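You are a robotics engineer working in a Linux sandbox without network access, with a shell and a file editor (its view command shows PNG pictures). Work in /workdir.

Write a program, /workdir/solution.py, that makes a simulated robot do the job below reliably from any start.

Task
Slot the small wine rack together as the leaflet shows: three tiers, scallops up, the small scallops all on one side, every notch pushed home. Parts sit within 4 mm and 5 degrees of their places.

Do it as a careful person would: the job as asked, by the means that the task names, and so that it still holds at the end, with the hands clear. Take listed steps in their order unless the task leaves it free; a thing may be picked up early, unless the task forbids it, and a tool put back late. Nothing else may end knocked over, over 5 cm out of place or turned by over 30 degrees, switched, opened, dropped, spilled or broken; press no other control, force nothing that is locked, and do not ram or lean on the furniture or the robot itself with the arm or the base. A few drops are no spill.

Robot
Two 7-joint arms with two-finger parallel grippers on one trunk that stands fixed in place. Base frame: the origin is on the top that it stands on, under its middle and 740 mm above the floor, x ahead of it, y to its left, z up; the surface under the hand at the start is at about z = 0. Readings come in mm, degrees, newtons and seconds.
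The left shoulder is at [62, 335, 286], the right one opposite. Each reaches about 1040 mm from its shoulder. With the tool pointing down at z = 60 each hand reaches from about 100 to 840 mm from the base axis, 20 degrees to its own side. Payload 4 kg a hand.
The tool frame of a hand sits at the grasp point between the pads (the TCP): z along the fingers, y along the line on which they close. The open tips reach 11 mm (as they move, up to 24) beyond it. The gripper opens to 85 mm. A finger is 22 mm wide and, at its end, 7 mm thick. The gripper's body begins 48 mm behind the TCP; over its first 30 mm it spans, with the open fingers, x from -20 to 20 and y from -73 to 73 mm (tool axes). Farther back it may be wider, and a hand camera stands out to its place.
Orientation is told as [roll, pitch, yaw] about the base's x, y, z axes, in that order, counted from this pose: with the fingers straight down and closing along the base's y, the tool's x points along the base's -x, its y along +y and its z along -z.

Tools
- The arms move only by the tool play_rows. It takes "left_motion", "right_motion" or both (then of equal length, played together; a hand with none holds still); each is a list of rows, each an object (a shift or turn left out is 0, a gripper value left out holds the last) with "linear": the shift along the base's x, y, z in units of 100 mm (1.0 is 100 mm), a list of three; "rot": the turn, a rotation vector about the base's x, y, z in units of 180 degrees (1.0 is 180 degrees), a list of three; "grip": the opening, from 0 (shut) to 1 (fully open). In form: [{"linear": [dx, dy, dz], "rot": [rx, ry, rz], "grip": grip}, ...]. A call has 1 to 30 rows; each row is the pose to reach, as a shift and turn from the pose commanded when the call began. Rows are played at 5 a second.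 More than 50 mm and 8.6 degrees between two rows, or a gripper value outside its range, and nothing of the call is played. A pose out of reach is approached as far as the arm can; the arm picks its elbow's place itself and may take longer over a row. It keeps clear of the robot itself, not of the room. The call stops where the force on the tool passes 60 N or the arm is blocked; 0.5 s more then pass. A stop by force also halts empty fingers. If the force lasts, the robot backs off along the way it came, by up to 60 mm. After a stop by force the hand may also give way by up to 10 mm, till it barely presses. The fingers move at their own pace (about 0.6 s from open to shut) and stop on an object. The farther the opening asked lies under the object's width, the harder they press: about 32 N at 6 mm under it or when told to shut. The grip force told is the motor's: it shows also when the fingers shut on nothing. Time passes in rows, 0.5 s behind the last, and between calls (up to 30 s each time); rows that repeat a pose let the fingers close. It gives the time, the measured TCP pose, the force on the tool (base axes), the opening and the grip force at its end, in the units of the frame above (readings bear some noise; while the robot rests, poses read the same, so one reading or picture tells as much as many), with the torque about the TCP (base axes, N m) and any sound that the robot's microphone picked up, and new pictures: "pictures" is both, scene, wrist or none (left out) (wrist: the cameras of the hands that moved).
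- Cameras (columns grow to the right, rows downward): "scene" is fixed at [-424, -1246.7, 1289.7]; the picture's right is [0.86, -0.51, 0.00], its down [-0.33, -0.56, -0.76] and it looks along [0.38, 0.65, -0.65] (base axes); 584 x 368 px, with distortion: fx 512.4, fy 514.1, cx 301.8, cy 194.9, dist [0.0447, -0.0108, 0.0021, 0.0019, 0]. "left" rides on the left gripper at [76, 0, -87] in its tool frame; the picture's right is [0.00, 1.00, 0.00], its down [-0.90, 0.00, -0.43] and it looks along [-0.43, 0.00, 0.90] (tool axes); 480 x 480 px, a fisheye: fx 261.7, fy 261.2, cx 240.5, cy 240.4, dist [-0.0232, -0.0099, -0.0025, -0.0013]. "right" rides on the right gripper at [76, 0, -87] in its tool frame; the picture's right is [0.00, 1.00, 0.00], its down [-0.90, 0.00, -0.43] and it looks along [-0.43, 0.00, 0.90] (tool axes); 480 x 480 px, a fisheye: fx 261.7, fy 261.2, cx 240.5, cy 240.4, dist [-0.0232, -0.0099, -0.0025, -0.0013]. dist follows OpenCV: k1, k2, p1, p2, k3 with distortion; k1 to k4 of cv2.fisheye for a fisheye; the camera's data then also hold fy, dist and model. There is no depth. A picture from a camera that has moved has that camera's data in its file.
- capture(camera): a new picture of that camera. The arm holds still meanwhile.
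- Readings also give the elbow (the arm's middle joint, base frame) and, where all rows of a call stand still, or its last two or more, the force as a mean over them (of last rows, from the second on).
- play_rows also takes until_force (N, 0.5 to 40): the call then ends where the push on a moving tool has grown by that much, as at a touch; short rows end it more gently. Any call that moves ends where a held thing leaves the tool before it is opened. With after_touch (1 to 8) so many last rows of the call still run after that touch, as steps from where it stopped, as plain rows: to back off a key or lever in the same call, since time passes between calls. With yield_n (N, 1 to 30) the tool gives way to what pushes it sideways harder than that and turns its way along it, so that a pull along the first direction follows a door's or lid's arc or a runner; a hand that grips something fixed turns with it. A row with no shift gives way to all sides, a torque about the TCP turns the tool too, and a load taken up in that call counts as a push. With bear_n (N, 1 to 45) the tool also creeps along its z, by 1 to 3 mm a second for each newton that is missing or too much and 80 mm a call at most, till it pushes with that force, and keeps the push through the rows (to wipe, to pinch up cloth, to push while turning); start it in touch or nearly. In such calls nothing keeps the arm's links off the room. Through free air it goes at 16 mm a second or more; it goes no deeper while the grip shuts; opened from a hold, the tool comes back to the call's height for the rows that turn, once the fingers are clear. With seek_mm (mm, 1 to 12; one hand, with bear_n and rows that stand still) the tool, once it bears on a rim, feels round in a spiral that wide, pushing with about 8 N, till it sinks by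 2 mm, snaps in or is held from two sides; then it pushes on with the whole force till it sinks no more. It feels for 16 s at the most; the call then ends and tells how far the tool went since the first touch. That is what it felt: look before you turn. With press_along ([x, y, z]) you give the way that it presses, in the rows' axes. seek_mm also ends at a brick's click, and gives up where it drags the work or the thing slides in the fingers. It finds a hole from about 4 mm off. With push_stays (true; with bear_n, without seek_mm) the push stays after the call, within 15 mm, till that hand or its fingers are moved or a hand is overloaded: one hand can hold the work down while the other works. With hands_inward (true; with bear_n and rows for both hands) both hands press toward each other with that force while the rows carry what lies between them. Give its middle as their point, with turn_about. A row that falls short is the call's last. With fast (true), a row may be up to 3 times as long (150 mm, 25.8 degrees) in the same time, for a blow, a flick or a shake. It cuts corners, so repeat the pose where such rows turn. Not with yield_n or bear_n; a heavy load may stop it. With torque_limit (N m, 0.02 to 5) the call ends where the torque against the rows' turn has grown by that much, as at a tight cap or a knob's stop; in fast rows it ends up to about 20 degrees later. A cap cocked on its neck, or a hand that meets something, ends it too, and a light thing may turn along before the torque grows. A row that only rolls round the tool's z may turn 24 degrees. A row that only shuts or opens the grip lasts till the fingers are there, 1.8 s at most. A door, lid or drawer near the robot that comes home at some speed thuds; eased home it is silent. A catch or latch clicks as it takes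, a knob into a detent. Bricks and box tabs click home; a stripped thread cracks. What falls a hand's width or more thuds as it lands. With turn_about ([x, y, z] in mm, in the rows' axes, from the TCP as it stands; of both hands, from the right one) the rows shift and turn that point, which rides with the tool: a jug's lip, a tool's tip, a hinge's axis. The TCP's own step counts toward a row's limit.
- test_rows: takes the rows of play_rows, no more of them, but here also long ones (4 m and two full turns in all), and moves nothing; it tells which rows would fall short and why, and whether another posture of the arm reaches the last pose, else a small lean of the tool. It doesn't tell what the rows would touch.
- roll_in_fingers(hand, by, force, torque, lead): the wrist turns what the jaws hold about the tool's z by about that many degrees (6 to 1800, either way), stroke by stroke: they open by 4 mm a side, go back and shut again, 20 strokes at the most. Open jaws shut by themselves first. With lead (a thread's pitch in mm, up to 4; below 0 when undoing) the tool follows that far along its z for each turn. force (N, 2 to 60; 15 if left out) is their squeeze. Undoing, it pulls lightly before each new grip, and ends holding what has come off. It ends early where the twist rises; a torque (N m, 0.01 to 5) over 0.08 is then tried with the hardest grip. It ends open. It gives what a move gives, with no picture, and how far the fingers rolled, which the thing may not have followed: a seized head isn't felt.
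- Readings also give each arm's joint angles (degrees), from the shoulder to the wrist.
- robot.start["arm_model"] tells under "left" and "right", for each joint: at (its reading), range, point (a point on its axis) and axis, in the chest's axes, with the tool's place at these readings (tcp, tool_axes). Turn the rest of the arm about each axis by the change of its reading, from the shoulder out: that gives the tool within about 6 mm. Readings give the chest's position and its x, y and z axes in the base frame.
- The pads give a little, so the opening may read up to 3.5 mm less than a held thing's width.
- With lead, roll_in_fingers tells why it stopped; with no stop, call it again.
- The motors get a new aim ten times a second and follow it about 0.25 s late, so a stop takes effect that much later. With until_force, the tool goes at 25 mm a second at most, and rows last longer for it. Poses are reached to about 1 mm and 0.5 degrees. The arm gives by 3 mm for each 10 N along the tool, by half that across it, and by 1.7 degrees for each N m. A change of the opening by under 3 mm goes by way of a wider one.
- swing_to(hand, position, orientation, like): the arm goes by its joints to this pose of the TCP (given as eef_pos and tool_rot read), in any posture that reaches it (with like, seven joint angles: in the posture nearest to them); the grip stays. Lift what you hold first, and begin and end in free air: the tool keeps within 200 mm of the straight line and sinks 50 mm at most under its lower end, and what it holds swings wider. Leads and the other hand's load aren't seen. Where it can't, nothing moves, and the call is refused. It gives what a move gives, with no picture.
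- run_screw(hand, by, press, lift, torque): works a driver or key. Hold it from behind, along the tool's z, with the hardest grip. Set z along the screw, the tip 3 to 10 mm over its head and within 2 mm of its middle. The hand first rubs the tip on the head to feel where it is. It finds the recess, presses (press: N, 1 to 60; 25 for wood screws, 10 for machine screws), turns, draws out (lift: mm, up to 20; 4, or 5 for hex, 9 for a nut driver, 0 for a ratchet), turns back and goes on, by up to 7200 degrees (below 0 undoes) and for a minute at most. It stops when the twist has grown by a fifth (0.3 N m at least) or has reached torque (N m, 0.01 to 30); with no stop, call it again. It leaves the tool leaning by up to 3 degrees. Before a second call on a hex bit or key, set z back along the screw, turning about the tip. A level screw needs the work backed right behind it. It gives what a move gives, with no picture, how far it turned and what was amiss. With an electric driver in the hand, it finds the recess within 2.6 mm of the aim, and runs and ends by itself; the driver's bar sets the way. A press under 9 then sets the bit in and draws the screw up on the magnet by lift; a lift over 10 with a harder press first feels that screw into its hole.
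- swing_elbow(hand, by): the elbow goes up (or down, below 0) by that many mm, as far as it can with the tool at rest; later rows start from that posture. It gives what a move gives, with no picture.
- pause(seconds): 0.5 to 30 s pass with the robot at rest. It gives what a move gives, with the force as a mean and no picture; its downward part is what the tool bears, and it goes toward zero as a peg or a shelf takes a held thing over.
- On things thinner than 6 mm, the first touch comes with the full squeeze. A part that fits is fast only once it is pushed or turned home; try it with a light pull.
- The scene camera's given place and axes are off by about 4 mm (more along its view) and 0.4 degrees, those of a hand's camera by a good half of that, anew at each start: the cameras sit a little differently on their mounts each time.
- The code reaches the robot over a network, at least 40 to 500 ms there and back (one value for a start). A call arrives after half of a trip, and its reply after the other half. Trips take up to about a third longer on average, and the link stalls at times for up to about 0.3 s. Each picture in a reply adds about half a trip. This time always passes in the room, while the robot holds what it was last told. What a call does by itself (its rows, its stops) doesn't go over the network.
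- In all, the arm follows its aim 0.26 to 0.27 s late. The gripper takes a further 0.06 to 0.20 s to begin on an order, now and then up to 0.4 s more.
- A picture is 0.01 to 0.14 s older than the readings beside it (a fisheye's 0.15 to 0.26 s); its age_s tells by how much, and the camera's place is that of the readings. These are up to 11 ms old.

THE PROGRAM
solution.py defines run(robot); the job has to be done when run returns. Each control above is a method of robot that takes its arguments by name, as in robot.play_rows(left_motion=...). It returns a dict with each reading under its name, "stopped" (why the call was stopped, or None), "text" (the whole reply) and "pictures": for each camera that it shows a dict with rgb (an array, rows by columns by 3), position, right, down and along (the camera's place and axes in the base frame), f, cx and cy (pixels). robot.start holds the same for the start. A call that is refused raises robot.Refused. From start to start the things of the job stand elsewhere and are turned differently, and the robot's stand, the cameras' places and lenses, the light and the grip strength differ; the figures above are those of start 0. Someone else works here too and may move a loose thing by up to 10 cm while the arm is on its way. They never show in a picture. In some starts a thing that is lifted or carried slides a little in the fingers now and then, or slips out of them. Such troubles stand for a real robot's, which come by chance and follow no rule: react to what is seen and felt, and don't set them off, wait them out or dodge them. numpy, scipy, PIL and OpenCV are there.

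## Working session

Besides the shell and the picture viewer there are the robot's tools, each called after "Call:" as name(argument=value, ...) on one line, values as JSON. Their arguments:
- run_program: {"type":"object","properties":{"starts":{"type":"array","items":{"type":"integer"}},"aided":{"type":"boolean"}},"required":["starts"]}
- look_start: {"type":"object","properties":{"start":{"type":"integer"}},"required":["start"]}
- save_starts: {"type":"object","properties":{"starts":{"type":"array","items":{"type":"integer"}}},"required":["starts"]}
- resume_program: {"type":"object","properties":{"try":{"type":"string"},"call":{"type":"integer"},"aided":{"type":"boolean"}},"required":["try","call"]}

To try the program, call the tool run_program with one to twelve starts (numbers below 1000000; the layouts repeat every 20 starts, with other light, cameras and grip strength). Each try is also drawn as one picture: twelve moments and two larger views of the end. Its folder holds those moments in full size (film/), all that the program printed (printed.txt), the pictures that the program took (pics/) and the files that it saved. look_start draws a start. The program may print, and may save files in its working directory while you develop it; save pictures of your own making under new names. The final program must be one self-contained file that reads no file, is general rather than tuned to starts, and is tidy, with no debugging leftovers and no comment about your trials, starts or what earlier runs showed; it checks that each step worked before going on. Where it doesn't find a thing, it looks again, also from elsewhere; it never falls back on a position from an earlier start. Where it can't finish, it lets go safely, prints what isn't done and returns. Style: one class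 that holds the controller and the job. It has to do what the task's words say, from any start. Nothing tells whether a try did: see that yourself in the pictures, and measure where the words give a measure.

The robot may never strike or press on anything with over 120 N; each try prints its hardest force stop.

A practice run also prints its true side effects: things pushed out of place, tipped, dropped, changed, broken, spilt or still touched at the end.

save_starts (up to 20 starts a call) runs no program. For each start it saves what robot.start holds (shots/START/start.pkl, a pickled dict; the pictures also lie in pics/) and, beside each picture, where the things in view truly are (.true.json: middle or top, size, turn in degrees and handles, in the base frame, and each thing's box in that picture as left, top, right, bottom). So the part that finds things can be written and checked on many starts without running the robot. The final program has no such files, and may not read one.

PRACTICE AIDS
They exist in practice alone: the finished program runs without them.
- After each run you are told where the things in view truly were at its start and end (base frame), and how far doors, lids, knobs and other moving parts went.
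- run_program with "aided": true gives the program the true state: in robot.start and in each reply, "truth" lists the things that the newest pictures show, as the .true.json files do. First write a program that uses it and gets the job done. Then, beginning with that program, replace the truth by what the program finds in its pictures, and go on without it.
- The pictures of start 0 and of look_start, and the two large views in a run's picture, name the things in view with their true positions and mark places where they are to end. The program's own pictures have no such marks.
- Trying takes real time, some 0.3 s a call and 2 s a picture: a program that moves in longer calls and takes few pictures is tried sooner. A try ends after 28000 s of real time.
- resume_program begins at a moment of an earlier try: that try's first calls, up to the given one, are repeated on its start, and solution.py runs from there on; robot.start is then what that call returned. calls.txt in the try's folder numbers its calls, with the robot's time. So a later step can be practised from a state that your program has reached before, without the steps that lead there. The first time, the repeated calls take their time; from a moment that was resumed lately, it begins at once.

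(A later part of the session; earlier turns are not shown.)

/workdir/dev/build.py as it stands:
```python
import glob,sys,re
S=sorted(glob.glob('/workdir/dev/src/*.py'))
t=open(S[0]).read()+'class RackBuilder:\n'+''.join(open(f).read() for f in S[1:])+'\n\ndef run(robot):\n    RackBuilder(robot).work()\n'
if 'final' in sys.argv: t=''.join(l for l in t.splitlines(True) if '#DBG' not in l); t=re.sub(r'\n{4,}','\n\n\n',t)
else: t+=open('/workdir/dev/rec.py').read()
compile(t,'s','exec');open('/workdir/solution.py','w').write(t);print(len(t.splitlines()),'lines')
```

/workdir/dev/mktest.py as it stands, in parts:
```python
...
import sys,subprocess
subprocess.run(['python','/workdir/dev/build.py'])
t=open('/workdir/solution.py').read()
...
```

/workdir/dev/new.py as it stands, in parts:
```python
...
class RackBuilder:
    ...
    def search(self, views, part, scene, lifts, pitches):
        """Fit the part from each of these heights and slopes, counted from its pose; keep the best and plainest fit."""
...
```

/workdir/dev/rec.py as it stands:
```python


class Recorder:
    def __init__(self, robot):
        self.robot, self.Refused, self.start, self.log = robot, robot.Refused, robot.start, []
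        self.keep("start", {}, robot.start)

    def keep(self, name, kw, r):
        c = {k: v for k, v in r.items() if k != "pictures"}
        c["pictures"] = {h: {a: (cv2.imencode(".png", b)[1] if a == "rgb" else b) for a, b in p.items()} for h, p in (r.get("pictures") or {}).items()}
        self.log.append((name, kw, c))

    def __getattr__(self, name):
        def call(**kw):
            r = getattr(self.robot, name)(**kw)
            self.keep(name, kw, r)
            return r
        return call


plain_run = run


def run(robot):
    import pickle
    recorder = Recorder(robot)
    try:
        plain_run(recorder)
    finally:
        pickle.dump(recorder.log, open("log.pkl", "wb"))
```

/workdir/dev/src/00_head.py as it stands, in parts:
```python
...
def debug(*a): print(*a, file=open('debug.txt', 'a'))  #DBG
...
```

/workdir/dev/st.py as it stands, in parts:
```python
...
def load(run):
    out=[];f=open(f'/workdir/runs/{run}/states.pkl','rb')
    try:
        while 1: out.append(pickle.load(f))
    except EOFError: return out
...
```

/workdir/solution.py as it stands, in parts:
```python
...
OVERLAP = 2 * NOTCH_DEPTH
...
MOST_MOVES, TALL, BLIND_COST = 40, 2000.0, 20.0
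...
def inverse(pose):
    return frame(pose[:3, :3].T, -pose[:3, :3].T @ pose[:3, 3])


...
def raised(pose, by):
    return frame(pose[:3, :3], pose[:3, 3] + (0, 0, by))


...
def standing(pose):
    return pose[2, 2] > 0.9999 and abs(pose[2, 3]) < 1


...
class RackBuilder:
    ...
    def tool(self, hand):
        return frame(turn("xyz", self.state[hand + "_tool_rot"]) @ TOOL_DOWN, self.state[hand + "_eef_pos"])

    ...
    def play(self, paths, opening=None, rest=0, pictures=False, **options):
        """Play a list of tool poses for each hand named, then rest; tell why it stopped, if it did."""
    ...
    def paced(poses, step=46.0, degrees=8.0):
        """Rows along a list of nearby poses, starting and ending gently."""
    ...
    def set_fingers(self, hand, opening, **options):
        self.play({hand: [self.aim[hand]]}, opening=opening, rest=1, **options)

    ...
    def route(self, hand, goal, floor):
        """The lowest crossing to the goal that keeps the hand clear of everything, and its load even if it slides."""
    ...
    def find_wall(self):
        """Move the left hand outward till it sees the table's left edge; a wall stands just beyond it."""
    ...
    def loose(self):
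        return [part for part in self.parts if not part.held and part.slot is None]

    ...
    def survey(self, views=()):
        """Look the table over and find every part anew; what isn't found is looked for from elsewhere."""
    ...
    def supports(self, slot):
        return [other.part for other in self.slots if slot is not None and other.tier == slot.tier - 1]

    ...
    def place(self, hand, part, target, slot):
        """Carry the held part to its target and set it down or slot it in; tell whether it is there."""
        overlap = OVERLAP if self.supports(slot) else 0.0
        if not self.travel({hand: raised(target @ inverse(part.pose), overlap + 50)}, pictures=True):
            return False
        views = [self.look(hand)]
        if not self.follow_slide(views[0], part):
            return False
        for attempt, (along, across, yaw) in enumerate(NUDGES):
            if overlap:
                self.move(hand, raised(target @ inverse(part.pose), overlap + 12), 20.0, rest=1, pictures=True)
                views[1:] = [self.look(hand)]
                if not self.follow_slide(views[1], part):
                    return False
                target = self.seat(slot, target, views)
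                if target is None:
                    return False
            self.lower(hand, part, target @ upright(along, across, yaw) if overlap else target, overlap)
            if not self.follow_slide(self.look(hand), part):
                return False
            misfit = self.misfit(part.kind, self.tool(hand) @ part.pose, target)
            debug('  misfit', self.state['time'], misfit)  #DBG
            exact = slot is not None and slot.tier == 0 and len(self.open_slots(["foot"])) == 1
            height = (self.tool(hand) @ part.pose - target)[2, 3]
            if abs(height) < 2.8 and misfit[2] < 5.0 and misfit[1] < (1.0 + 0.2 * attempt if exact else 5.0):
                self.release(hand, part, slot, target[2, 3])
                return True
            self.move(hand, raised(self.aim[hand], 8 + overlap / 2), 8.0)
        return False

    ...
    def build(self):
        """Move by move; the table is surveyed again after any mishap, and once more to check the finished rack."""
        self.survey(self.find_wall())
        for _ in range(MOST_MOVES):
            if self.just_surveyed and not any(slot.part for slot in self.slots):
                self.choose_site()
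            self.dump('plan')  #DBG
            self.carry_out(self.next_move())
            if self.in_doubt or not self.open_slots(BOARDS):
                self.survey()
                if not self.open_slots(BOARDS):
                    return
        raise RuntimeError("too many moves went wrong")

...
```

View /workdir/view/a.png

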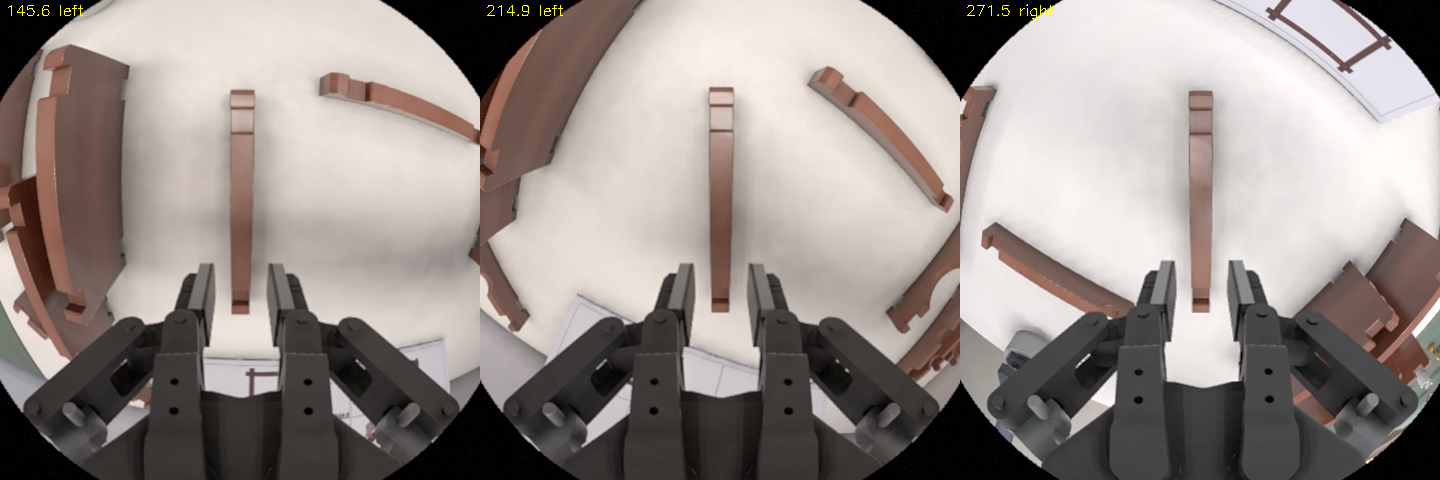

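```bash
cd /workdir/dev && cat > mkresume.py <<'E'
"""mkresume.py RUN time [moves]: solution.py = dev build that goes on from the plan dump nearest to this time"""
import sys,subprocess,st,pickle,base64
run,t=sys.argv[1],float(sys.argv[2]);moves=int(sys.argv[3]) if sys.argv[3:] else 40
d=min([d for d in st.load(run) if d[0]=='plan'],key=lambda d:abs(d[1]-t));print('dump',d[1])
print([l for l in open(f'/workdir/runs/{run}/calls.txt') if f'{d[1]}' in l])
subprocess.run(['python','/workdir/dev/build.py'])
s=open('/workdir/solution.py').read()
s=s.replace('        self.survey(self.find_wall())\n        for _ in range(MOST_MOVES):',f'        import pickle,base64;vars(self).update(pickle.loads(base64.b64decode({base64.b64encode(pickle.dumps(d[3]))!r})))\n        for _ in range({moves}):')
assert 'base64' in s;open('/workdir/solution.py','w').write(s)
E
python mkresume.py 018_start62 581.8; sed -n 1,3p ../runs/018_start62/calls.txt; grep -n " 5[0-9][0-9]\.[0-9]" ../runs/018_start62/calls.txt | tail -12 | cut -c1-150
```

```text
1769 lines
dump 581.8
['238 581.8 s play_rows\n']
1 1.8 s swing_elbow
2 3.9 s swing_elbow
3 8.7 s play_rows
229:229 553.7 s play_rows
230:230 555.4 s play_rows
231:231 560.7 s play_rows
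232:232 565.3 s play_rows
233:233 569.5 s play_rows
234:234 572.0 s play_rows
235:235 574.5 s play_rows
236:236 577.1 s play_rows
237:237 579.6 s play_rows
238:238 581.8 s play_rows
239:239 594.4 s play_rows
240:240 598.2 s play_rows
```

Call:
resume_program(try="018_start62", call=238)

```text
start 62: the program ran to its end; ended at 773 s after 90 calls; force stops 0; side effects: none; picture: runs/019_start62/film.png
truly, at the start (base frame, mm): low foot middle [280.0, -20.0, 17.0], turned 140.0 degrees; low foot middle [284.0, -167.0, 17.0], turned -19.0 degrees; neck rail middle [239.0, 122.0, 22.0], turned -8.0 degrees; bottle rail middle [352.0, 183.0, 22.0], turned 0.0 degrees; tall side middle [343.0, -283.0, 51.0], turned 13.0 degrees; tall side middle [292.0, -364.0, 51.0], turned -4.0 degrees; neck rail middle [315.0, 241.0, 22.0], turned 1.0 degrees; bottle rail middle [326.0, 282.0, 22.0], turned 0.0 degrees; tall side middle [258.0, -417.0, 51.0], turned -3.0 degrees; tall side middle [382.0, -498.0, 51.0], turned -10.0 degrees; neck rail middle [321.0, 340.0, 22.0], turned 9.0 degrees; bottle rail middle [424.0, 415.0, 22.0], turned 0.0 degrees; leaflet middle [580.0, -111.0, 133.0], turned -95.0 degrees
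truly, at the end (base frame, mm): low foot middle [422.0, -59.0, 17.0], turned 90.0 degrees; low foot middle [198.0, -58.0, 17.0], turned -90.0 degrees; neck rail middle [310.0, 20.0, 34.0], turned 0.0 degrees; bottle rail middle [310.0, -136.0, 34.0], turned 0.0 degrees; tall side middle [198.0, -58.0, 85.0], turned 90.0 degrees; tall side middle [422.0, -59.0, 85.0], turned 90.0 degrees; neck rail middle [311.0, 20.0, 238.0], turned 0.0 degrees; bottle rail middle [311.0, -137.0, 238.0], turned 0.0 degrees; tall side middle [423.0, -59.0, 187.0], turned -90.0 degrees; tall side middle [198.0, -58.0, 187.0], turned 90.0 degrees; neck rail middle [310.0, 19.0, 136.0], turned 0.0 degrees; bottle rail middle [310.0, -137.0, 136.0], turned 0.0 degrees; hanging loop middle [360.0, -770.0, 27.0], turned -90.0 degrees
The rack is complete.
```

```bash
cd /workdir/dev && grep -v "fill\|flip?\|lying?\|  slot\|  seat\|  calib\|  down\|  bear\|misfit" ../runs/019_start62/debug.txt | cut -c1-250; python - <<'E'
import pickle,re
L=pickle.load(open('/workdir/runs/019_start62/log.pkl','rb'))
print([(n[0],len(kw.get('left_motion',[])),round(514-c['left_elbow'][1])) for n,kw,c in L if 'left_elbow' in c and (n!='play_rows' or 'left_motion' in kw)])
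print([m.group(0) for n,kw,c in L if (m:=re.search('.*leant.*',c.get('text','')))], re.search('hardest.*',L[-1][2]['text']))
E
```

```text
MOVE 581.8 neck left [439.3 191.5] -> [380. 471.   0.] 180 PARK hold [-128.8   18.6   57.1] 40 50 15.0
  UNWIND 590.2 left [ 0.9  9.2 14.2 92.2 -2.2 78.8 13.4] [ 0.9  9.2 14.2 92.2 -2.2 78.8 13.4] 0.83
  UNWOUND 597.4 left [-22.5  32.4 -14.7 105.8 -31.3  38.5  97.5] None
  TUCK 597.4 56 -> 93 [-31.2  34.6 -27.7 105.4 -19.2  35.5  87. ] [ 0.4  0.7  0.7 -0.1  0.1 -0.1]
  pick 600.9 [ 0.2  0.  -0.3  0.  -0.   0. ] 0.84 surprise 0
  UNWOUND 603.5 left [-21.   46.2  -9.2  87.8 -36.7  62.9 126.1] None
  TUCK 603.5 26 -> 70 [-29.1  48.4 -23.4  87.4 -25.9  58.5 117.8] [ 0.3 -0.1 -0.1  0.   0.   0. ]
  RIGHT 611.8 [ 0.  -5.2  0.2 -0.3 -0.1 -1.8] 0.69 w 14.9 [-19.4  51.3 -10.5  90.5 -38.4  55.1 129. ]
  RIGHT 616.4 [-1.  -2.5 -2.1  0.6  1.  -1.4] 0.73 w 14.9 [ -9.4  32.    8.9  97.9  -6.1  50.5 110.8]
  RIGHT 619.4 [-0.9  0.1 -3.1 -0.2  1.3  0.1] 0.74 w 14.9 [ 38.4  56.1  39.8 100.5  22.7  47.2  59.7]
  SET [ 0.5 -0.9  0.3 -0.1  0.   0.2] [-0.6, -0.5, 1.0] stopped in row 5 (left hand): the force on the tool changed by as much as was asked; the commanded pose now lies on the row's line, as far along as the tool got
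survey 658.2 12 [('b', 326, 285), ('n', 379, 472)] 0.8
MOVE 658.2 bottle left [326.  285.5] -> [ 311.  -137.9  216. ] 0 slot hold [ 0.   0.  33.2] 0 0 4.3
  pick 671.1 [-0.1 -0.4  0.   0.  -0.  -0.1] 0.87 surprise 0
  held [-0.2  0.1  0.2 -0.1  0.3 -0. ] 0.89 55 w 17.9
  held [-0.2  0.   0.2 -0.   0.3  0. ] 0.78 55 w 17.9
  held [-0.2  0.   0.2  0.   0.3  0. ] 0.85 55 w 17.9
  ASTRAY 698.8 left [-0.2 -0.8  4.1  0.   0.1  0.1] [64.7, 30.9, 5.5, 66.0, -2.9, 83.2, -59.2]
MOVE 698.8 neck left [379.1 471.8] -> [309.8  19.8 216. ] 0 slot hold [ 0.   0.  33.2] 0 0 7.4
  pick 704.5 [ 0.3 -0.1  0.   0.   0.  -0.2] 0.84 surprise 0
  held [-0.8  0.1 -5.  -0.   1.   0. ] 0.77 71 w 18.3
  held [ 0.5  0.1 -1.  -0.  -0.8  0. ] 0.83 71 w 18.3
  held [-0.3  0.1 -0.2 -0.   0.2  0. ] 0.85 71 w 18.3
  UNWIND 734.5 left [18.8  9.9 36.1 93.2 -5.8 78.7 18. ] [-11.1   9.4  -0.   92.2   0.1  78.3  11. ] 0.53
  UNWOUND 737.3 left [-8.2  9.4  3.5 92.2 -0.4 78.5 11.7] None
  UNWIND 737.3 right [ 13.7  16.8  52.1  88.  -13.4  81.5  39.1] [-13.2  13.3  15.   87.   -3.4  80.   28.2] 0.65
  UNWOUND 740.3 right [-13.2  13.3  14.9  87.   -3.3  80.1  28.1] None
survey 763.1 12 [] 9
done 773.1 0
[('s', 0, 246), ('p', 10, 182), ('p', 5, 181), ('p', 9, 178), ('p', 3, 108), ('p', 2, 53), ('s', 0, 97), ('p', 2, 55), ('p', 1, 37), ('p', 4, 27), ('p', 1, 26), ('s', 0, 70), ('p', 4, 52), ('p', 6, 59), ('p', 2, 59), ('p', 4, 66), ('p', 4, 70), ('p', 11, 138), ('p', 3, 141), ('p', 9, 398), ('p', 3, 391), ('p', 6, 396), ('p', 2, 396), ('p', 5, 405), ('p', 3, 395), ('p', 8, 159), ('p', 11, 200), ('p', 5, 200), ('p', 8, 166), ('p', 8, 136), ('p', 6, 113), ('p', 3, 96), ('p', 2, 70), ('p', 5, 51), ('p', 8, 80), ('p', 8, 138), ('p', 8, 214), ('p', 8, 308), ('p', 6, 262), ('p', 13, 214), ('p', 0, 214), ('p', 4, 236), ('p',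 6, 235), ('p', 2, 235), ('p', 4, 235), ('p', 19, 378), ('p', 5, 380), ('p', 6, 384), ('p', 2, 384), ('p', 2, 384), ('p', 5, 386), ('p', 5, 386), ('p', 1, 386), ('p', 2, 386), ('p', 5, 376), ('p', 0, 379), ('p', 12, 221), ('p', 8, 155), ('p', 4, 134), ('p', 6, 116), ('p', 2, 114), ('p', 4, 127), ('p', 17, 262), ('p', 5, 264), ('p', 6, 271), ('p', 2, 271), ('p', 2, 271), ('p', 5, 275), ('p', 5, 275), ('p', 1, 275), ('p', 2, 275), ('p', 5, 260), ('p', 0, 260), ('p', 14, 203), ('s', 0, 166), ('s', 0, 166), ('p', 9, 178), ('p', 7, 184), ('p', 9, 171), ('p', 7, 165), ('p', 8, 156), ('p', 8, 162), ('p', 8, 199), ('p', 8, 284), ('p', 6, 232), ('p', 10, 177), ('p', 5, 166)]
[] None
```

```bash
cd /workdir/dev && cat > slips.py <<'E'
import sys,glob,re,os,numpy as np
for d in sorted(sum([glob.glob(f'/workdir/runs/{r}_*') for r in sys.argv[1:]],[])):
    f=d+'/debug.txt' if os.path.exists(d+'/debug.txt') else d+'/printed.txt'
    mv=None;pend=None;last=[];fal=''
    for l in open(f):
        if l.startswith('MOVE'): mv=l
        if l.startswith('  PUTBACK') and 'False' in l: pend=mv;fal=''
        if l.startswith('FALLEN'): fal+=l[6:].strip()[:50]+' '
        if l.startswith('survey'):
            cur=eval(l[l.index('['):l.rindex(']')+1])
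            if pend:
                a,b=[np.array(x.split(),float) for x in re.findall(r'\[(.*?)\]',pend)[:2]];kind=pend.split()[2]
                new=[p for p in cur if p[0]==kind[0] and (np.hypot(p[1]-a[0],p[2]-a[1])<8 or all(np.hypot(p[1]-q[1],p[2]-q[2])>8 for q in last))]
                print(os.path.basename(d),kind,'z',b[2:],'path %.0f'%np.linalg.norm(a-b[:2]),'landed from source',[round(np.hypot(p[1]-a[0],p[2]-a[1])) for p in new],l.split()[2],fal)
            pend=None;last=cur
E
python slips.py 009 010 012 015 018
```

```text
010_start27 foot z [0.] path 187 landed from source [131] 12 
010_start27 side z [34.] path 274 landed from source [4] 12 
010_start27 bottle z [114.] path 335 landed from source [37] 12 
012_start37 foot z [0.] path 196 landed from source [] 11 
012_start39 foot z [0.] path 141 landed from source [47] 12 
012_start40 foot z [0.] path 76 landed from source [0] 12 
012_start40 side z [136.] path 159 landed from source [375] 11 
012_start42 foot z [0.] path 138 landed from source [174, 75] 12 
015_start45 bottle z [114.] path 506 landed from source [] 10 
015_start45 bottle z [9.] path 556 landed from source [13] 12 bottle [193.6 325.9   9. ] [-0.5 -0.8  0. ] 0.72 
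015_start50 side z [136.] path 292 landed from source [0] 12 
018_start57 foot z [0.] path 196 landed from source [60] 12 
018_start57 foot z [0.] path 136 landed from source [4] 12 
018_start59 neck z [216.] path 338 landed from source [84] 12 
018_start61 side z [34.] path 266 landed from source [49] 12 side [316.4 -98.8   9. ] [0. 1. 0.] 0.87 
018_start62 foot z [0.] path 148 landed from source [8] 12 
018_start62 foot z [0.] path 139 landed from source [125] 12 
018_start62 neck z [216.] path 222 landed from source [16] 12 neck [316.  247.1   9. ] [ 0. -1.  0.] 0.86 
018_start64 side z [136.] path 392 landed from source [66] 12 
```

```bash
cd /workdir/dev && cat > mkdrop.py <<'E'
"""mkdrop.py RUN:nfilled:share ... : resume with that many slots filled; the next board is let go at that share of its way"""
import sys,subprocess,st,pickle,base64
table={}
for a in sys.argv[1:]:
    run,n,share=a.split(':')
    d=[d for d in st.load(run) if d[0]=='plan' and sum(s.part is not None for s in d[3]['slots'])==int(n)][-1]
    table[round(d[1],1)]=d[3],float(share)
    print(run,[l.split()[0] for l in open(f'/workdir/runs/{run}/calls.txt') if f' {d[1]} s' in l])
subprocess.run(['python','/workdir/dev/build.py'])
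s=open('/workdir/solution.py').read()
s=s.replace('        self.survey(self.find_wall())\n        for _ in range(MOST_MOVES):',f'''        import pickle,base64;table=pickle.loads(base64.b64decode({base64.b64encode(pickle.dumps(table))!r}))
        d,self.share=table[min(table,key=lambda t:abs(t-self.state['time']))];vars(self).update(d);n0=sum(s.part is not None for s in self.slots)
        for _ in range(12):
            if sum(s.part is not None for s in self.slots)>n0 and len(self.parts)==12 and all(standing(p.pose) for p in self.loose()): raise RuntimeError('RECOVERED')''')
s=s.replace('''        overlap = OVERLAP if self.supports(slot) else 0.0
''','''        overlap = OVERLAP if self.supports(slot) else 0.0
        if self.share:
            goal=raised(target @ inverse(part.pose), overlap + 50);across=self.route(hand,goal,0);across=across[:max(2,int(len(across)*self.share))];self.share=0
            self.play({hand:self.paced([self.aim[hand], across[0]], 36.0) + self.paced(across)});debug('DROPPED',part.kind,(self.tool(hand)@part.pose)[:3,3]);self.set_fingers(hand,40);self.set_fingers(hand,0);return False
''')
assert 'base64' in s;open('/workdir/solution.py','w').write(s)
E
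python mkdrop.py 018_start55:4:0.7 018_start56:6:0.8 018_start63:8:0.75 018_start65:10:0.8 018_start66:3:0.85 018_start60:5:0.9
```

```text
1769 lines
018_start55 ['70']
018_start56 ['115']
018_start63 ['140']
018_start65 ['192']
018_start66 ['60']
018_start60 ['84']
```

Call:
resume_program(try="018_start55", call=70)

```text
start 55: the program ran to its end; ended at 287 s after 48 calls; force stops 0; side effects: none; picture: runs/020_start55/film.png
truly, at the start (base frame, mm): low foot middle [220.0, 43.0, 17.0], turned -104.0 degrees; low foot middle [358.0, -139.0, 17.0], turned 153.0 degrees; neck rail middle [270.0, 185.0, 22.0], turned 0.0 degrees; bottle rail middle [361.0, 499.0, 22.0], turned -176.0 degrees; tall side middle [333.0, -249.0, 51.0], turned -11.0 degrees; tall side middle [256.0, -324.0, 51.0], turned 3.0 degrees; neck rail middle [273.0, 259.0, 22.0], turned 162.0 degrees; bottle rail middle [270.0, 335.0, 22.0], turned 0.0 degrees; tall side middle [303.0, -383.0, 51.0], turned 3.0 degrees; tall side middle [256.0, -443.0, 51.0], turned -5.0 degrees; neck rail middle [280.0, 385.0, 22.0], turned -4.0 degrees; bottle rail middle [245.0, 442.0, 22.0], turned 4.0 degrees; leaflet middle [569.0, 0.0, 133.0], turned -90.0 degrees
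truly, at the end (base frame, mm): low foot middle [311.0, 102.0, 17.0], turned -180.0 degrees; low foot middle [310.0, -122.0, 17.0], turned -180.0 degrees; neck rail middle [232.0, -10.0, 34.0], turned -90.0 degrees; bottle rail middle [361.0, 499.0, 22.0], turned -176.0 degrees; tall side middle [310.0, 102.0, 85.0], turned 0.0 degrees; tall side middle [256.0, -324.0, 51.0], turned 3.0 degrees; neck rail middle [273.0, 259.0, 22.0], turned 162.0 degrees; bottle rail middle [388.0, -10.0, 34.0], turned -90.0 degrees; tall side middle [303.0, -383.0, 51.0], turned 3.0 degrees; tall side middle [256.0, -443.0, 51.0], turned -5.0 degrees; neck rail middle [280.0, 385.0, 22.0], turned -4.0 degrees; bottle rail middle [245.0, 442.0, 22.0], turned 4.0 degrees; hanging loop middle [310.0, -720.0, 27.0], turned -90.0 degrees; brass crown middle [330.0, -800.0, 12.0], turned -90.0 degrees
Stopped: RECOVERED
Not in place: side board of layer 3, neck board of layer 4, bottle board of layer 4, side board of layer 5, side board of layer 5, neck board of layer 6, bottle board of layer 6
```

Call:
resume_program(try="018_start56", call=115)

```text
start 56: the program ran to its end; ended at 517 s after 99 calls; force stops 0; side effects: none; picture: runs/021_start56/film.png
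truly, at the start (base frame, mm): low foot middle [281.0, 304.0, 17.0], turned -12.0 degrees; low foot middle [259.0, 142.0, 17.0], turned 176.0 degrees; neck rail middle [255.0, 392.0, 22.0], turned -1.0 degrees; bottle rail middle [320.0, 435.0, 22.0], turned 0.0 degrees; tall side middle [201.0, 75.0, 51.0], turned 5.0 degrees; tall side middle [181.0, -112.0, 51.0], turned -2.0 degrees; neck rail middle [315.0, 480.0, 22.0], turned -5.0 degrees; bottle rail middle [340.0, 579.0, 22.0], turned -5.0 degrees; tall side middle [251.0, -53.0, 51.0], turned 11.0 degrees; tall side middle [308.0, -192.0, 51.0], turned 17.0 degrees; neck rail middle [334.0, 717.0, 22.0], turned 8.0 degrees; bottle rail middle [336.0, 638.0, 22.0], turned 1.0 degrees; leaflet middle [585.0, 225.0, 133.0], turned -93.0 degrees
truly, at the end (base frame, mm): low foot middle [433.0, 251.0, 17.0], turned 90.0 degrees; low foot middle [209.0, 250.0, 17.0], turned 90.0 degrees; neck rail middle [320.0, 328.0, 34.0], turned 0.0 degrees; bottle rail middle [321.0, 172.0, 34.0], turned 0.0 degrees; tall side middle [433.0, 250.0, 85.0], turned -90.0 degrees; tall side middle [181.0, -112.0, 51.0], turned -2.0 degrees; neck rail middle [321.0, 329.0, 136.0], turned 180.0 degrees; bottle rail middle [340.0, 579.0, 22.0], turned -5.0 degrees; tall side middle [209.0, 250.0, 85.0], turned 90.0 degrees; tall side middle [308.0, -192.0, 51.0], turned 17.0 degrees; neck rail middle [334.0, 717.0, 22.0], turned 8.0 degrees; bottle rail middle [336.0, 638.0, 22.0], turned 1.0 degrees; hanging loop middle [360.0, -520.0, 27.0], turned -90.0 degrees; brass crown middle [380.0, -600.0, 12.0], turned -90.0 degrees; candle sleeve middle [288.0, -587.0, 29.0], turned -90.0 degrees; brass column middle [380.0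, -690.0, 41.0], turned -90.0 degrees
Stopped: RECOVERED
Not in place: bottle board of layer 4, side board of layer 5, side board of layer 5, neck board of layer 6, bottle board of layer 6
```

Call:
resume_program(try="018_start63", call=140)

```text
start 63: the program ran to its end; ended at 574 s after 117 calls; force stops 0; side effects: none; picture: runs/022_start63/film.png
truly, at the start (base frame, mm): low foot middle [306.0, 240.0, 17.0], turned -165.0 degrees; low foot middle [281.0, 56.0, 17.0], turned 18.0 degrees; neck rail middle [357.0, 611.0, 22.0], turned -5.0 degrees; bottle rail middle [320.0, 335.0, 22.0], turned 0.0 degrees; tall side middle [227.0, -113.0, 51.0], turned 2.0 degrees; tall side middle [375.0, -173.0, 51.0], turned -5.0 degrees; neck rail middle [298.0, 383.0, 22.0], turned 5.0 degrees; bottle rail middle [330.0, 433.0, 22.0], turned 2.0 degrees; tall side middle [304.0, -261.0, 51.0], turned -1.0 degrees; tall side middle [430.0, -358.0, 51.0], turned -15.0 degrees; neck rail middle [336.0, 485.0, 22.0], turned -5.0 degrees; bottle rail middle [378.0, 549.0, 22.0], turned 4.0 degrees; leaflet middle [619.0, 100.0, 133.0], turned -90.0 degrees
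truly, at the end (base frame, mm): low foot middle [198.0, 82.0, 17.0], turned -90.0 degrees; low foot middle [422.0, 79.0, 17.0], turned 90.0 degrees; neck rail middle [357.0, 611.0, 22.0], turned -5.0 degrees; bottle rail middle [310.0, 3.0, 34.0], turned -1.0 degrees; tall side middle [422.0, 79.0, 85.0], turned 90.0 degrees; tall side middle [198.0, 82.0, 85.0], turned -90.0 degrees; neck rail middle [310.0, 159.0, 34.0], turned -1.0 degrees; bottle rail middle [310.0, 2.0, 136.0], turned -1.0 degrees; tall side middle [422.0, 79.0, 187.0], turned 90.0 degrees; tall side middle [430.0, -358.0, 51.0], turned -15.0 degrees; neck rail middle [311.0, 158.0, 136.0], turned -1.0 degrees; bottle rail middle [378.0, 549.0, 22.0], turned 4.0 degrees; hanging loop middle [360.0, -620.0, 27.0], turned -90.0 degrees; brass crown middle [380.0, -700.0, 12.0], turned -90.0 degrees; candle sleeve middle [288.0, -687.0, 29.0], turned -90.0 degrees; candle sleeve middle [222.0, -654.0, 29.0], turned -90.0 degrees
Stopped: RECOVERED
Not in place: side board of layer 5, neck board of layer 6, bottle board of layer 6
```

Call:
resume_program(try="018_start65", call=192)

```text
start 65: the program ran to its end; ended at 570 s after 69 calls; force stops 0; side effects: none; picture: runs/023_start65/film.png
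truly, at the start (base frame, mm): low foot middle [323.0, 180.0, 17.0], turned 178.0 degrees; low foot middle [376.0, 99.0, 17.0], turned -1.0 degrees; neck rail middle [273.0, 257.0, 22.0], turned 17.0 degrees; bottle rail middle [320.0, 335.0, 22.0], turned 0.0 degrees; tall side middle [326.0, -28.0, 51.0], turned 20.0 degrees; tall side middle [277.0, -119.0, 51.0], turned -13.0 degrees; neck rail middle [298.0, 380.0, 22.0], turned -4.0 degrees; bottle rail middle [335.0, 429.0, 22.0], turned 2.0 degrees; tall side middle [272.0, -239.0, 51.0], turned 26.0 degrees; tall side middle [301.0, -369.0, 51.0], turned -28.0 degrees; neck rail middle [409.0, 473.0, 22.0], turned 1.0 degrees; bottle rail middle [286.0, 557.0, 22.0], turned -167.0 degrees; leaflet middle [601.0, 193.0, 133.0], turned -91.0 degrees
truly, at the end (base frame, mm): low foot middle [203.0, 102.0, 17.0], turned 106.0 degrees; low foot middle [420.0, 159.0, 17.0], turned -74.0 degrees; neck rail middle [291.0, 206.0, 34.0], turned 15.0 degrees; bottle rail middle [332.0, 55.0, 34.0], turned 15.0 degrees; tall side middle [420.0, 159.0, 85.0], turned 105.0 degrees; tall side middle [203.0, 102.0, 85.0], turned -74.0 degrees; neck rail middle [291.0, 205.0, 136.0], turned 15.0 degrees; bottle rail middle [333.0, 55.0, 238.0], turned 15.0 degrees; tall side middle [420.0, 159.0, 187.0], turned 105.0 degrees; tall side middle [203.0, 102.0, 187.0], turned 105.0 degrees; neck rail middle [409.0, 473.0, 22.0], turned 1.0 degrees; bottle rail middle [332.0, 55.0, 136.0], turned -165.0 degrees; hanging loop middle [360.0, -620.0, 27.0], turned -90.0 degrees; brass crown middle [380.0, -700.0, 12.0], turned -90.0 degrees; candle sleeve middle [288.0, -687.0, 29.0], turned -90.0 degrees; candle sleeve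 middle [222.0, -654.0, 29.0], turned -90.0 degrees
Stopped: RECOVERED
Not in place: neck board of layer 6
```

Call:
resume_program(try="018_start66", call=60)

```text
start 66: the program ran to its end; ended at 328 s after 109 calls; force stops 0; side effects: none; picture: runs/024_start66/film.png
truly, at the start (base frame, mm): low foot middle [245.0, -138.0, 17.0], turned 176.0 degrees; low foot middle [244.0, -249.0, 17.0], turned -9.0 degrees; neck rail middle [284.0, 27.0, 22.0], turned -3.0 degrees; bottle rail middle [359.0, 74.0, 22.0], turned 1.0 degrees; tall side middle [221.0, -386.0, 51.0], turned 0.0 degrees; tall side middle [356.0, -476.0, 51.0], turned -1.0 degrees; neck rail middle [313.0, 122.0, 22.0], turned 0.0 degrees; bottle rail middle [376.0, 179.0, 22.0], turned -7.0 degrees; tall side middle [326.0, -524.0, 51.0], turned -2.0 degrees; tall side middle [292.0, -594.0, 51.0], turned 4.0 degrees; neck rail middle [334.0, 238.0, 22.0], turned 2.0 degrees; bottle rail middle [349.0, 354.0, 22.0], turned 169.0 degrees; leaflet middle [583.0, -261.0, 133.0], turned -91.0 degrees
truly, at the end (base frame, mm): low foot middle [412.0, -139.0, 17.0], turned 90.0 degrees; low foot middle [188.0, -137.0, 17.0], turned -90.0 degrees; neck rail middle [300.0, -60.0, 34.0], turned -1.0 degrees; bottle rail middle [299.0, -216.0, 34.0], turned -1.0 degrees; tall side middle [221.0, -386.0, 51.0], turned 0.0 degrees; tall side middle [356.0, -476.0, 51.0], turned -1.0 degrees; neck rail middle [313.0, 122.0, 22.0], turned 0.0 degrees; bottle rail middle [376.0, 179.0, 22.0], turned -7.0 degrees; tall side middle [326.0, -524.0, 51.0], turned -2.0 degrees; tall side middle [292.0, -594.0, 51.0], turned 4.0 degrees; neck rail middle [334.0,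 238.0, 22.0], turned 2.0 degrees; bottle rail middle [349.0, 354.0, 22.0], turned 169.0 degrees; leaflet middle [583.0, -261.0, 133.0], turned -91.0 degrees
Stopped: RECOVERED
Not in place: side board of layer 3, side board of layer 3, neck board of layer 4, bottle board of layer 4, side board of layer 5, side board of layer 5, neck board of layer 6, bottle board of layer 6
```

Call:
resume_program(try="018_start60", call=84)

```text
start 60: the program ran to its end; ended at 281 s after 40 calls; force stops 0; side effects: none; picture: runs/025_start60/film.png
truly, at the start (base frame, mm): low foot middle [270.0, 131.0, 17.0], turned -26.0 degrees; low foot middle [162.0, -197.0, 17.0], turned 14.0 degrees; neck rail middle [234.0, -40.0, 22.0], turned 29.0 degrees; bottle rail middle [383.0, 451.0, 22.0], turned 10.0 degrees; tall side middle [368.0, -307.0, 51.0], turned -1.0 degrees; tall side middle [342.0, -346.0, 51.0], turned 1.0 degrees; neck rail middle [265.0, 225.0, 22.0], turned 175.0 degrees; bottle rail middle [260.0, 273.0, 22.0], turned 0.0 degrees; tall side middle [325.0, -417.0, 51.0], turned -12.0 degrees; tall side middle [236.0, -515.0, 51.0], turned -1.0 degrees; neck rail middle [382.0, 326.0, 22.0], turned -2.0 degrees; bottle rail middle [372.0, 373.0, 22.0], turned 4.0 degrees; leaflet middle [527.0, 19.0, 133.0], turned -87.0 degrees
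truly, at the end (base frame, mm): low foot middle [302.0, 50.0, 17.0], turned 0.0 degrees; low foot middle [301.0, -174.0, 17.0], turned 0.0 degrees; neck rail middle [223.0, -62.0, 34.0], turned 90.0 degrees; bottle rail middle [383.0, 451.0, 22.0], turned 10.0 degrees; tall side middle [368.0, -307.0, 51.0], turned -1.0 degrees; tall side middle [342.0, -346.0, 51.0], turned 1.0 degrees; neck rail middle [265.0, 225.0, 22.0], turned 175.0 degrees; bottle rail middle [379.0, -61.0, 34.0], turned 90.0 degrees; tall side middle [302.0, 51.0, 85.0], turned 0.0 degrees; tall side middle [301.0, -174.0, 85.0], turned 0.0 degrees; neck rail middle [382.0, 326.0, 22.0], turned -2.0 degrees; bottle rail middle [372.0, 373.0, 22.0], turned 4.0 degrees; hanging loop middle [310.0, -770.0, 27.0], turned -90.0 degrees
Stopped: RECOVERED
Not in place: neck board of layer 4, bottle board of layer 4, side board of layer 5, side board of layer 5, neck board of layer 6, bottle board of layer 6
```

```bash
cd /workdir/dev; for r in 020_start55 021_start56 022_start63 023_start65 024_start66 025_start60; do echo "== $r"; grep "^MOVE\|DROPPED\|FALLEN\|^survey\|STOP\|TUCK\|touched\|width\|PUTBACK\|RACK\|ROUTE\|Not\|RIGHT" ../runs/$r/debug.txt | sed 's/\[(.*)\]//' | cut -c1-150; done
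```

```text
== 020_start55
MOVE 169.7 side left [ 333.4 -249.3] -> [310.4 101.7  34. ] 0 slot hold [ 0.   0.  91.2] 0 0 2.9
DROPPED side [316.5  -9.8 102.6]
  PUTBACK 186.4 False [316.6 -10.6 193.7]
FALLEN side [316.8 -10.9 107.3] [ 0. -0.  1.] 0.73
survey 219.4 12  0.72
MOVE 219.4 side left [316.7 -10.8] -> [ 300.  -243.5    0. ] 0 PARK hold [ 0.   0.  91.2] 0 0 1.8
MOVE 257.5 side left [ 300.6 -243.5] -> [310.4 101.7  34. ] 0 slot hold [ 0.   0.  91.2] 0 0 2.7
Not finished RECOVERED
== 021_start56
MOVE 247.3 neck left [315.  480.3] -> [320.8 329.3 114. ] 0 slot hold [ 0.   0.  33.2] 0 0 3.4
DROPPED neck [319.1 363.  183.2]
  PUTBACK 271.5 False [319.2 362.8 216.5]
FALLEN neck [349.9 406.1   9. ] [-0. -1.  0.] 0.88
survey 299.6 12  0.8
MOVE 299.6 neck left [347.5 384.4] -> [460.  480.1   9. ] 180 PARK hold [128.8  19.5  51.7] 20 20 22.2
  RIGHT 329.7 [ 0.  -2.5  0.1 -0.   0.5  1. ] 0.81 w 14.7 [-54.4  26.9  -3.  135.  -15.4  36.3 -18.2]
FALLEN neck [459.5 502.6   9. ] [ 0. -1.  0.] 0.87
survey 374.8 12  0.81
MOVE 374.8 neck left [459.8 480.8] -> [460.  481.9   0. ] 45 PARK hold [-128.8   19.4   54.7] 30 60 18.2
  RIGHT 410.9 [ 0.3 -2.1  0.2  0.9 -0.3 -1.4] 0.61 w 14.7 [-52.   68.6 -47.2  58.2  16.3  77.2 108.7]
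  RIGHT 423.4 [-1.1 -7.5 -2.  -0.8  0.8 -2.3] 0.75 w 14.7 [ -50.    22.2  -45.   126.4   24.5   39.9 -146.9]
  RIGHT 428.2 [-1.9  2.4 -6.  -1.4  2.6  0.9] 0.71 w 15.1 [-111.4   77.5  -61.5  138.7   27.6   11.8  -97.1]
survey 475.3 12  0.82
MOVE 475.3 neck left [460.  482.3] -> [320.8 329.3 114. ] 0 slot hold [ 0.   0.  33.2] 0 0 4.1
Not finished RECOVERED
== 022_start63
MOVE 282.2 side left [ 303.6 -260.9] -> [423.   79.2 136. ] -91 slot hold [ 0.   0.  91.2] 0 0 5.1
DROPPED side [390.8 -10.5 205.3]
  PUTBACK 298.6 False [391.5 -12.3 295.7]
FALLEN side [ 174.7 -129.5    9. ] [-0.  1.  0.] 0.87
FALLEN side [ 430.1 -358.2   50.8] [-0.  0.  1.] 0.8
survey 333.9 12  0.77
MOVE 333.9 side left [ 142.4 -168.7] -> [ 124.1 -196.1    9. ] 135 PARK hold [-95.3  19.5 109.7] 20 20 17.8
  RIGHT 376.6 [ 0.7 -8.7  1.5 -5.2 -0.6 -1.3] 0.7 w 15.2 [ 33.7  41.  -31.5  92.7   1.1  44.3  71.9]
FALLEN side [ 160.8 -159.6    9. ] [-0.  1.  0.] 0.88
FALLEN side [ 430.  -358.    50.8] [0. 0. 1.] 0.78
survey 422.6 12  0.78
MOVE 422.6 side left [ 124.2 -194.9] -> [ 180.  -240.2    0. ] -90 PARK hold [-95.3  19.4 112.7] 30 60 13.3
  RIGHT 465.3 [ -0.5 -16.5   1.9  -6.6  -0.2  -3.3] 0.78 w 15.0 [ 22.5  54.7 -55.2  87.5  18.5  46.7  64.9]
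  RIGHT 471.2 [ 0.1 -4.6  0.9 -0.4 -0.2 -0.6] 0.68 w 15.0 [ 75.6  31.2   3.3  87.   -2.   62.2 -71.8]
  RIGHT 474.3 [-3.8  0.1 -5.3 -1.2  2.2  0.9] 0.7 w 15.0 [ 43.6  56.8 -12.2  70.9 -31.9  86.5 -45.4]
survey 520.1 12  0.46
MOVE 520.1 side left [ 180.6 -239.7] -> [423.   79.2 136. ] -91 slot hold [ 0.   0.  91.2] 0 0 4.4
Not finished RECOVERED
== 023_start65
MOVE 400.1 bottle left [335.1 429.1] -> [332.6  55.2 216. ] 15 slot hold [ 0.   0.  33.2] 0 0 5.6
DROPPED bottle [333.6 147.  283.9]
  PUTBACK 424.2 False [334.3 147.2 316.8]
survey 461.1 11  0.79
FALLEN bottle [333.  147.1 259.9] [ 0. -0.  1.] 0.76
survey 497.1 12  0.76
MOVE 497.1 bottle left [333.  147.1] -> [380.  -99.8   0. ] 0 PARK hold [ 0.   0.  33.2] 0 0 1.3
MOVE 540.2 bottle left [ 379.5 -100.1] -> [332.6  55.2 216. ] 15 slot hold [ 0.   0.  33.2] 0 0 3.6
Not finished RECOVERED
== 024_start66
MOVE 132.6 neck left [284.   26.8] -> [300.1 -60.6  12. ] 0 slot hold [ 0.   0.  33.2] 0 0 2.5
DROPPED neck [293.  -32.5  81.3]
  PUTBACK 149.2 False [292.4 -32.8 115.6]
FALLEN neck [293.3  27.7   9. ] [ 0. -1.  0.] 0.87
survey 188.3 12  0.81
MOVE 188.3 neck left [289.5   6.3] -> [220.  71.   0.] 180 PARK hold [-128.8   19.4   54.7] 30 60 16.8
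  RIGHT 230.7 [ 0.3 -1.5  1.5  0.6 -0.3 -1.1] 0.6 w 14.6 [ -5.6  45.7 -37.8 110.5  -8.1  24.5  86.2]
  RIGHT 236.8 [ 0.4 -0.8 -0.1  0.5 -0.1  0.2] 0.71 w 14.9 [ 31.6  27.2 -16.7 109.9  10.9  44.2  35.7]
  RIGHT 240.0 [-0.7 -1.1 -1.1 -2.   0.5 -0.4] 0.65 w 14.9 [ 61.2  68.   -1.6  63.7  25.5 105.4  19.6]
survey 287.2 12  0.79
MOVE 287.2 neck left [219.2  70.6] -> [300.1 -60.6  12. ] 0 slot hold [ 0.   0.  33.2] 0 0 3.4
Not finished RECOVERED
== 025_start60
MOVE 192.8 side right [ 236.5 -515.5] -> [ 300.5 -173.2   34. ] 0 slot hold [ 0.   0.  91.2] 0 0 6.5
DROPPED side [ 292.3 -210.2  105.9]
  PUTBACK 210.6 False [ 291.3 -210.   198.6]
survey 237.8 12  0.79
MOVE 237.8 side left [ 293.9 -209.4] -> [ 300.5 -173.2   34. ] 0 slot hold [ 0.   0.  91.2] 0 0 2.4
Not finished RECOVERED
```

```bash
cd /workdir/dev && ls && wc -l src/*.py && cat build.py
```

```text
base.py
both.sh
build.py
cam.py
e1.py
e2.py
e3.py
e4.py
ed.py
ev.py
kin.py
layouts.py
mkdrop.py
mkresume.py
mktest.py
mont.py
new.py
off.py
pics.py
plansim.py
rec.py
replay.py
slips.py
sol_run010.py
sol_run015.py
sol_run018.py
sol_x2.py
sol_x3.py
sol_x4.py
src
st.py
sv.py
t1.py
t10.py
t11.py
t12.py
t13.py
t14.py
t15.py
t16.py
t17.py
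t18.py
t2.py
t20.py
t21.py
t22.py
t23.py
t24.py
t25.py
t26.py
t27.py
t28.py
t29.py
t3.py
t30.py
t31.py
t32.py
t33.py
t4.py
t5.py
t6.py
t7.py
t8.py
t9.py
vt.py
x1.py
x2.py
x3.py
x4.py
   156 src/00_head.py
    14 src/05_init.py
   154 src/10_motion.py
   202 src/15_room.py
   248 src/20_vision.py
    46 src/30_survey.py
   307 src/35_find.py
   306 src/40_plan.py
   301 src/50_job.py
  1734 total
import glob,sys,re
S=sorted(glob.glob('/workdir/dev/src/*.py'))
t=open(S[0]).read()+'class RackBuilder:\n'+''.join(open(f).read() for f in S[1:])+'\n\ndef run(robot):\n    RackBuilder(robot).work()\n'
if 'final' in sys.argv: t=''.join(l for l in t.splitlines(True) if '#DBG' not in l); t=re.sub(r'\n{4,}','\n\n\n',t)
else: t+=open('/workdir/dev/rec.py').read()
compile(t,'s','exec');open('/workdir/solution.py','w').write(t);print(len(t.splitlines()),'lines')
```

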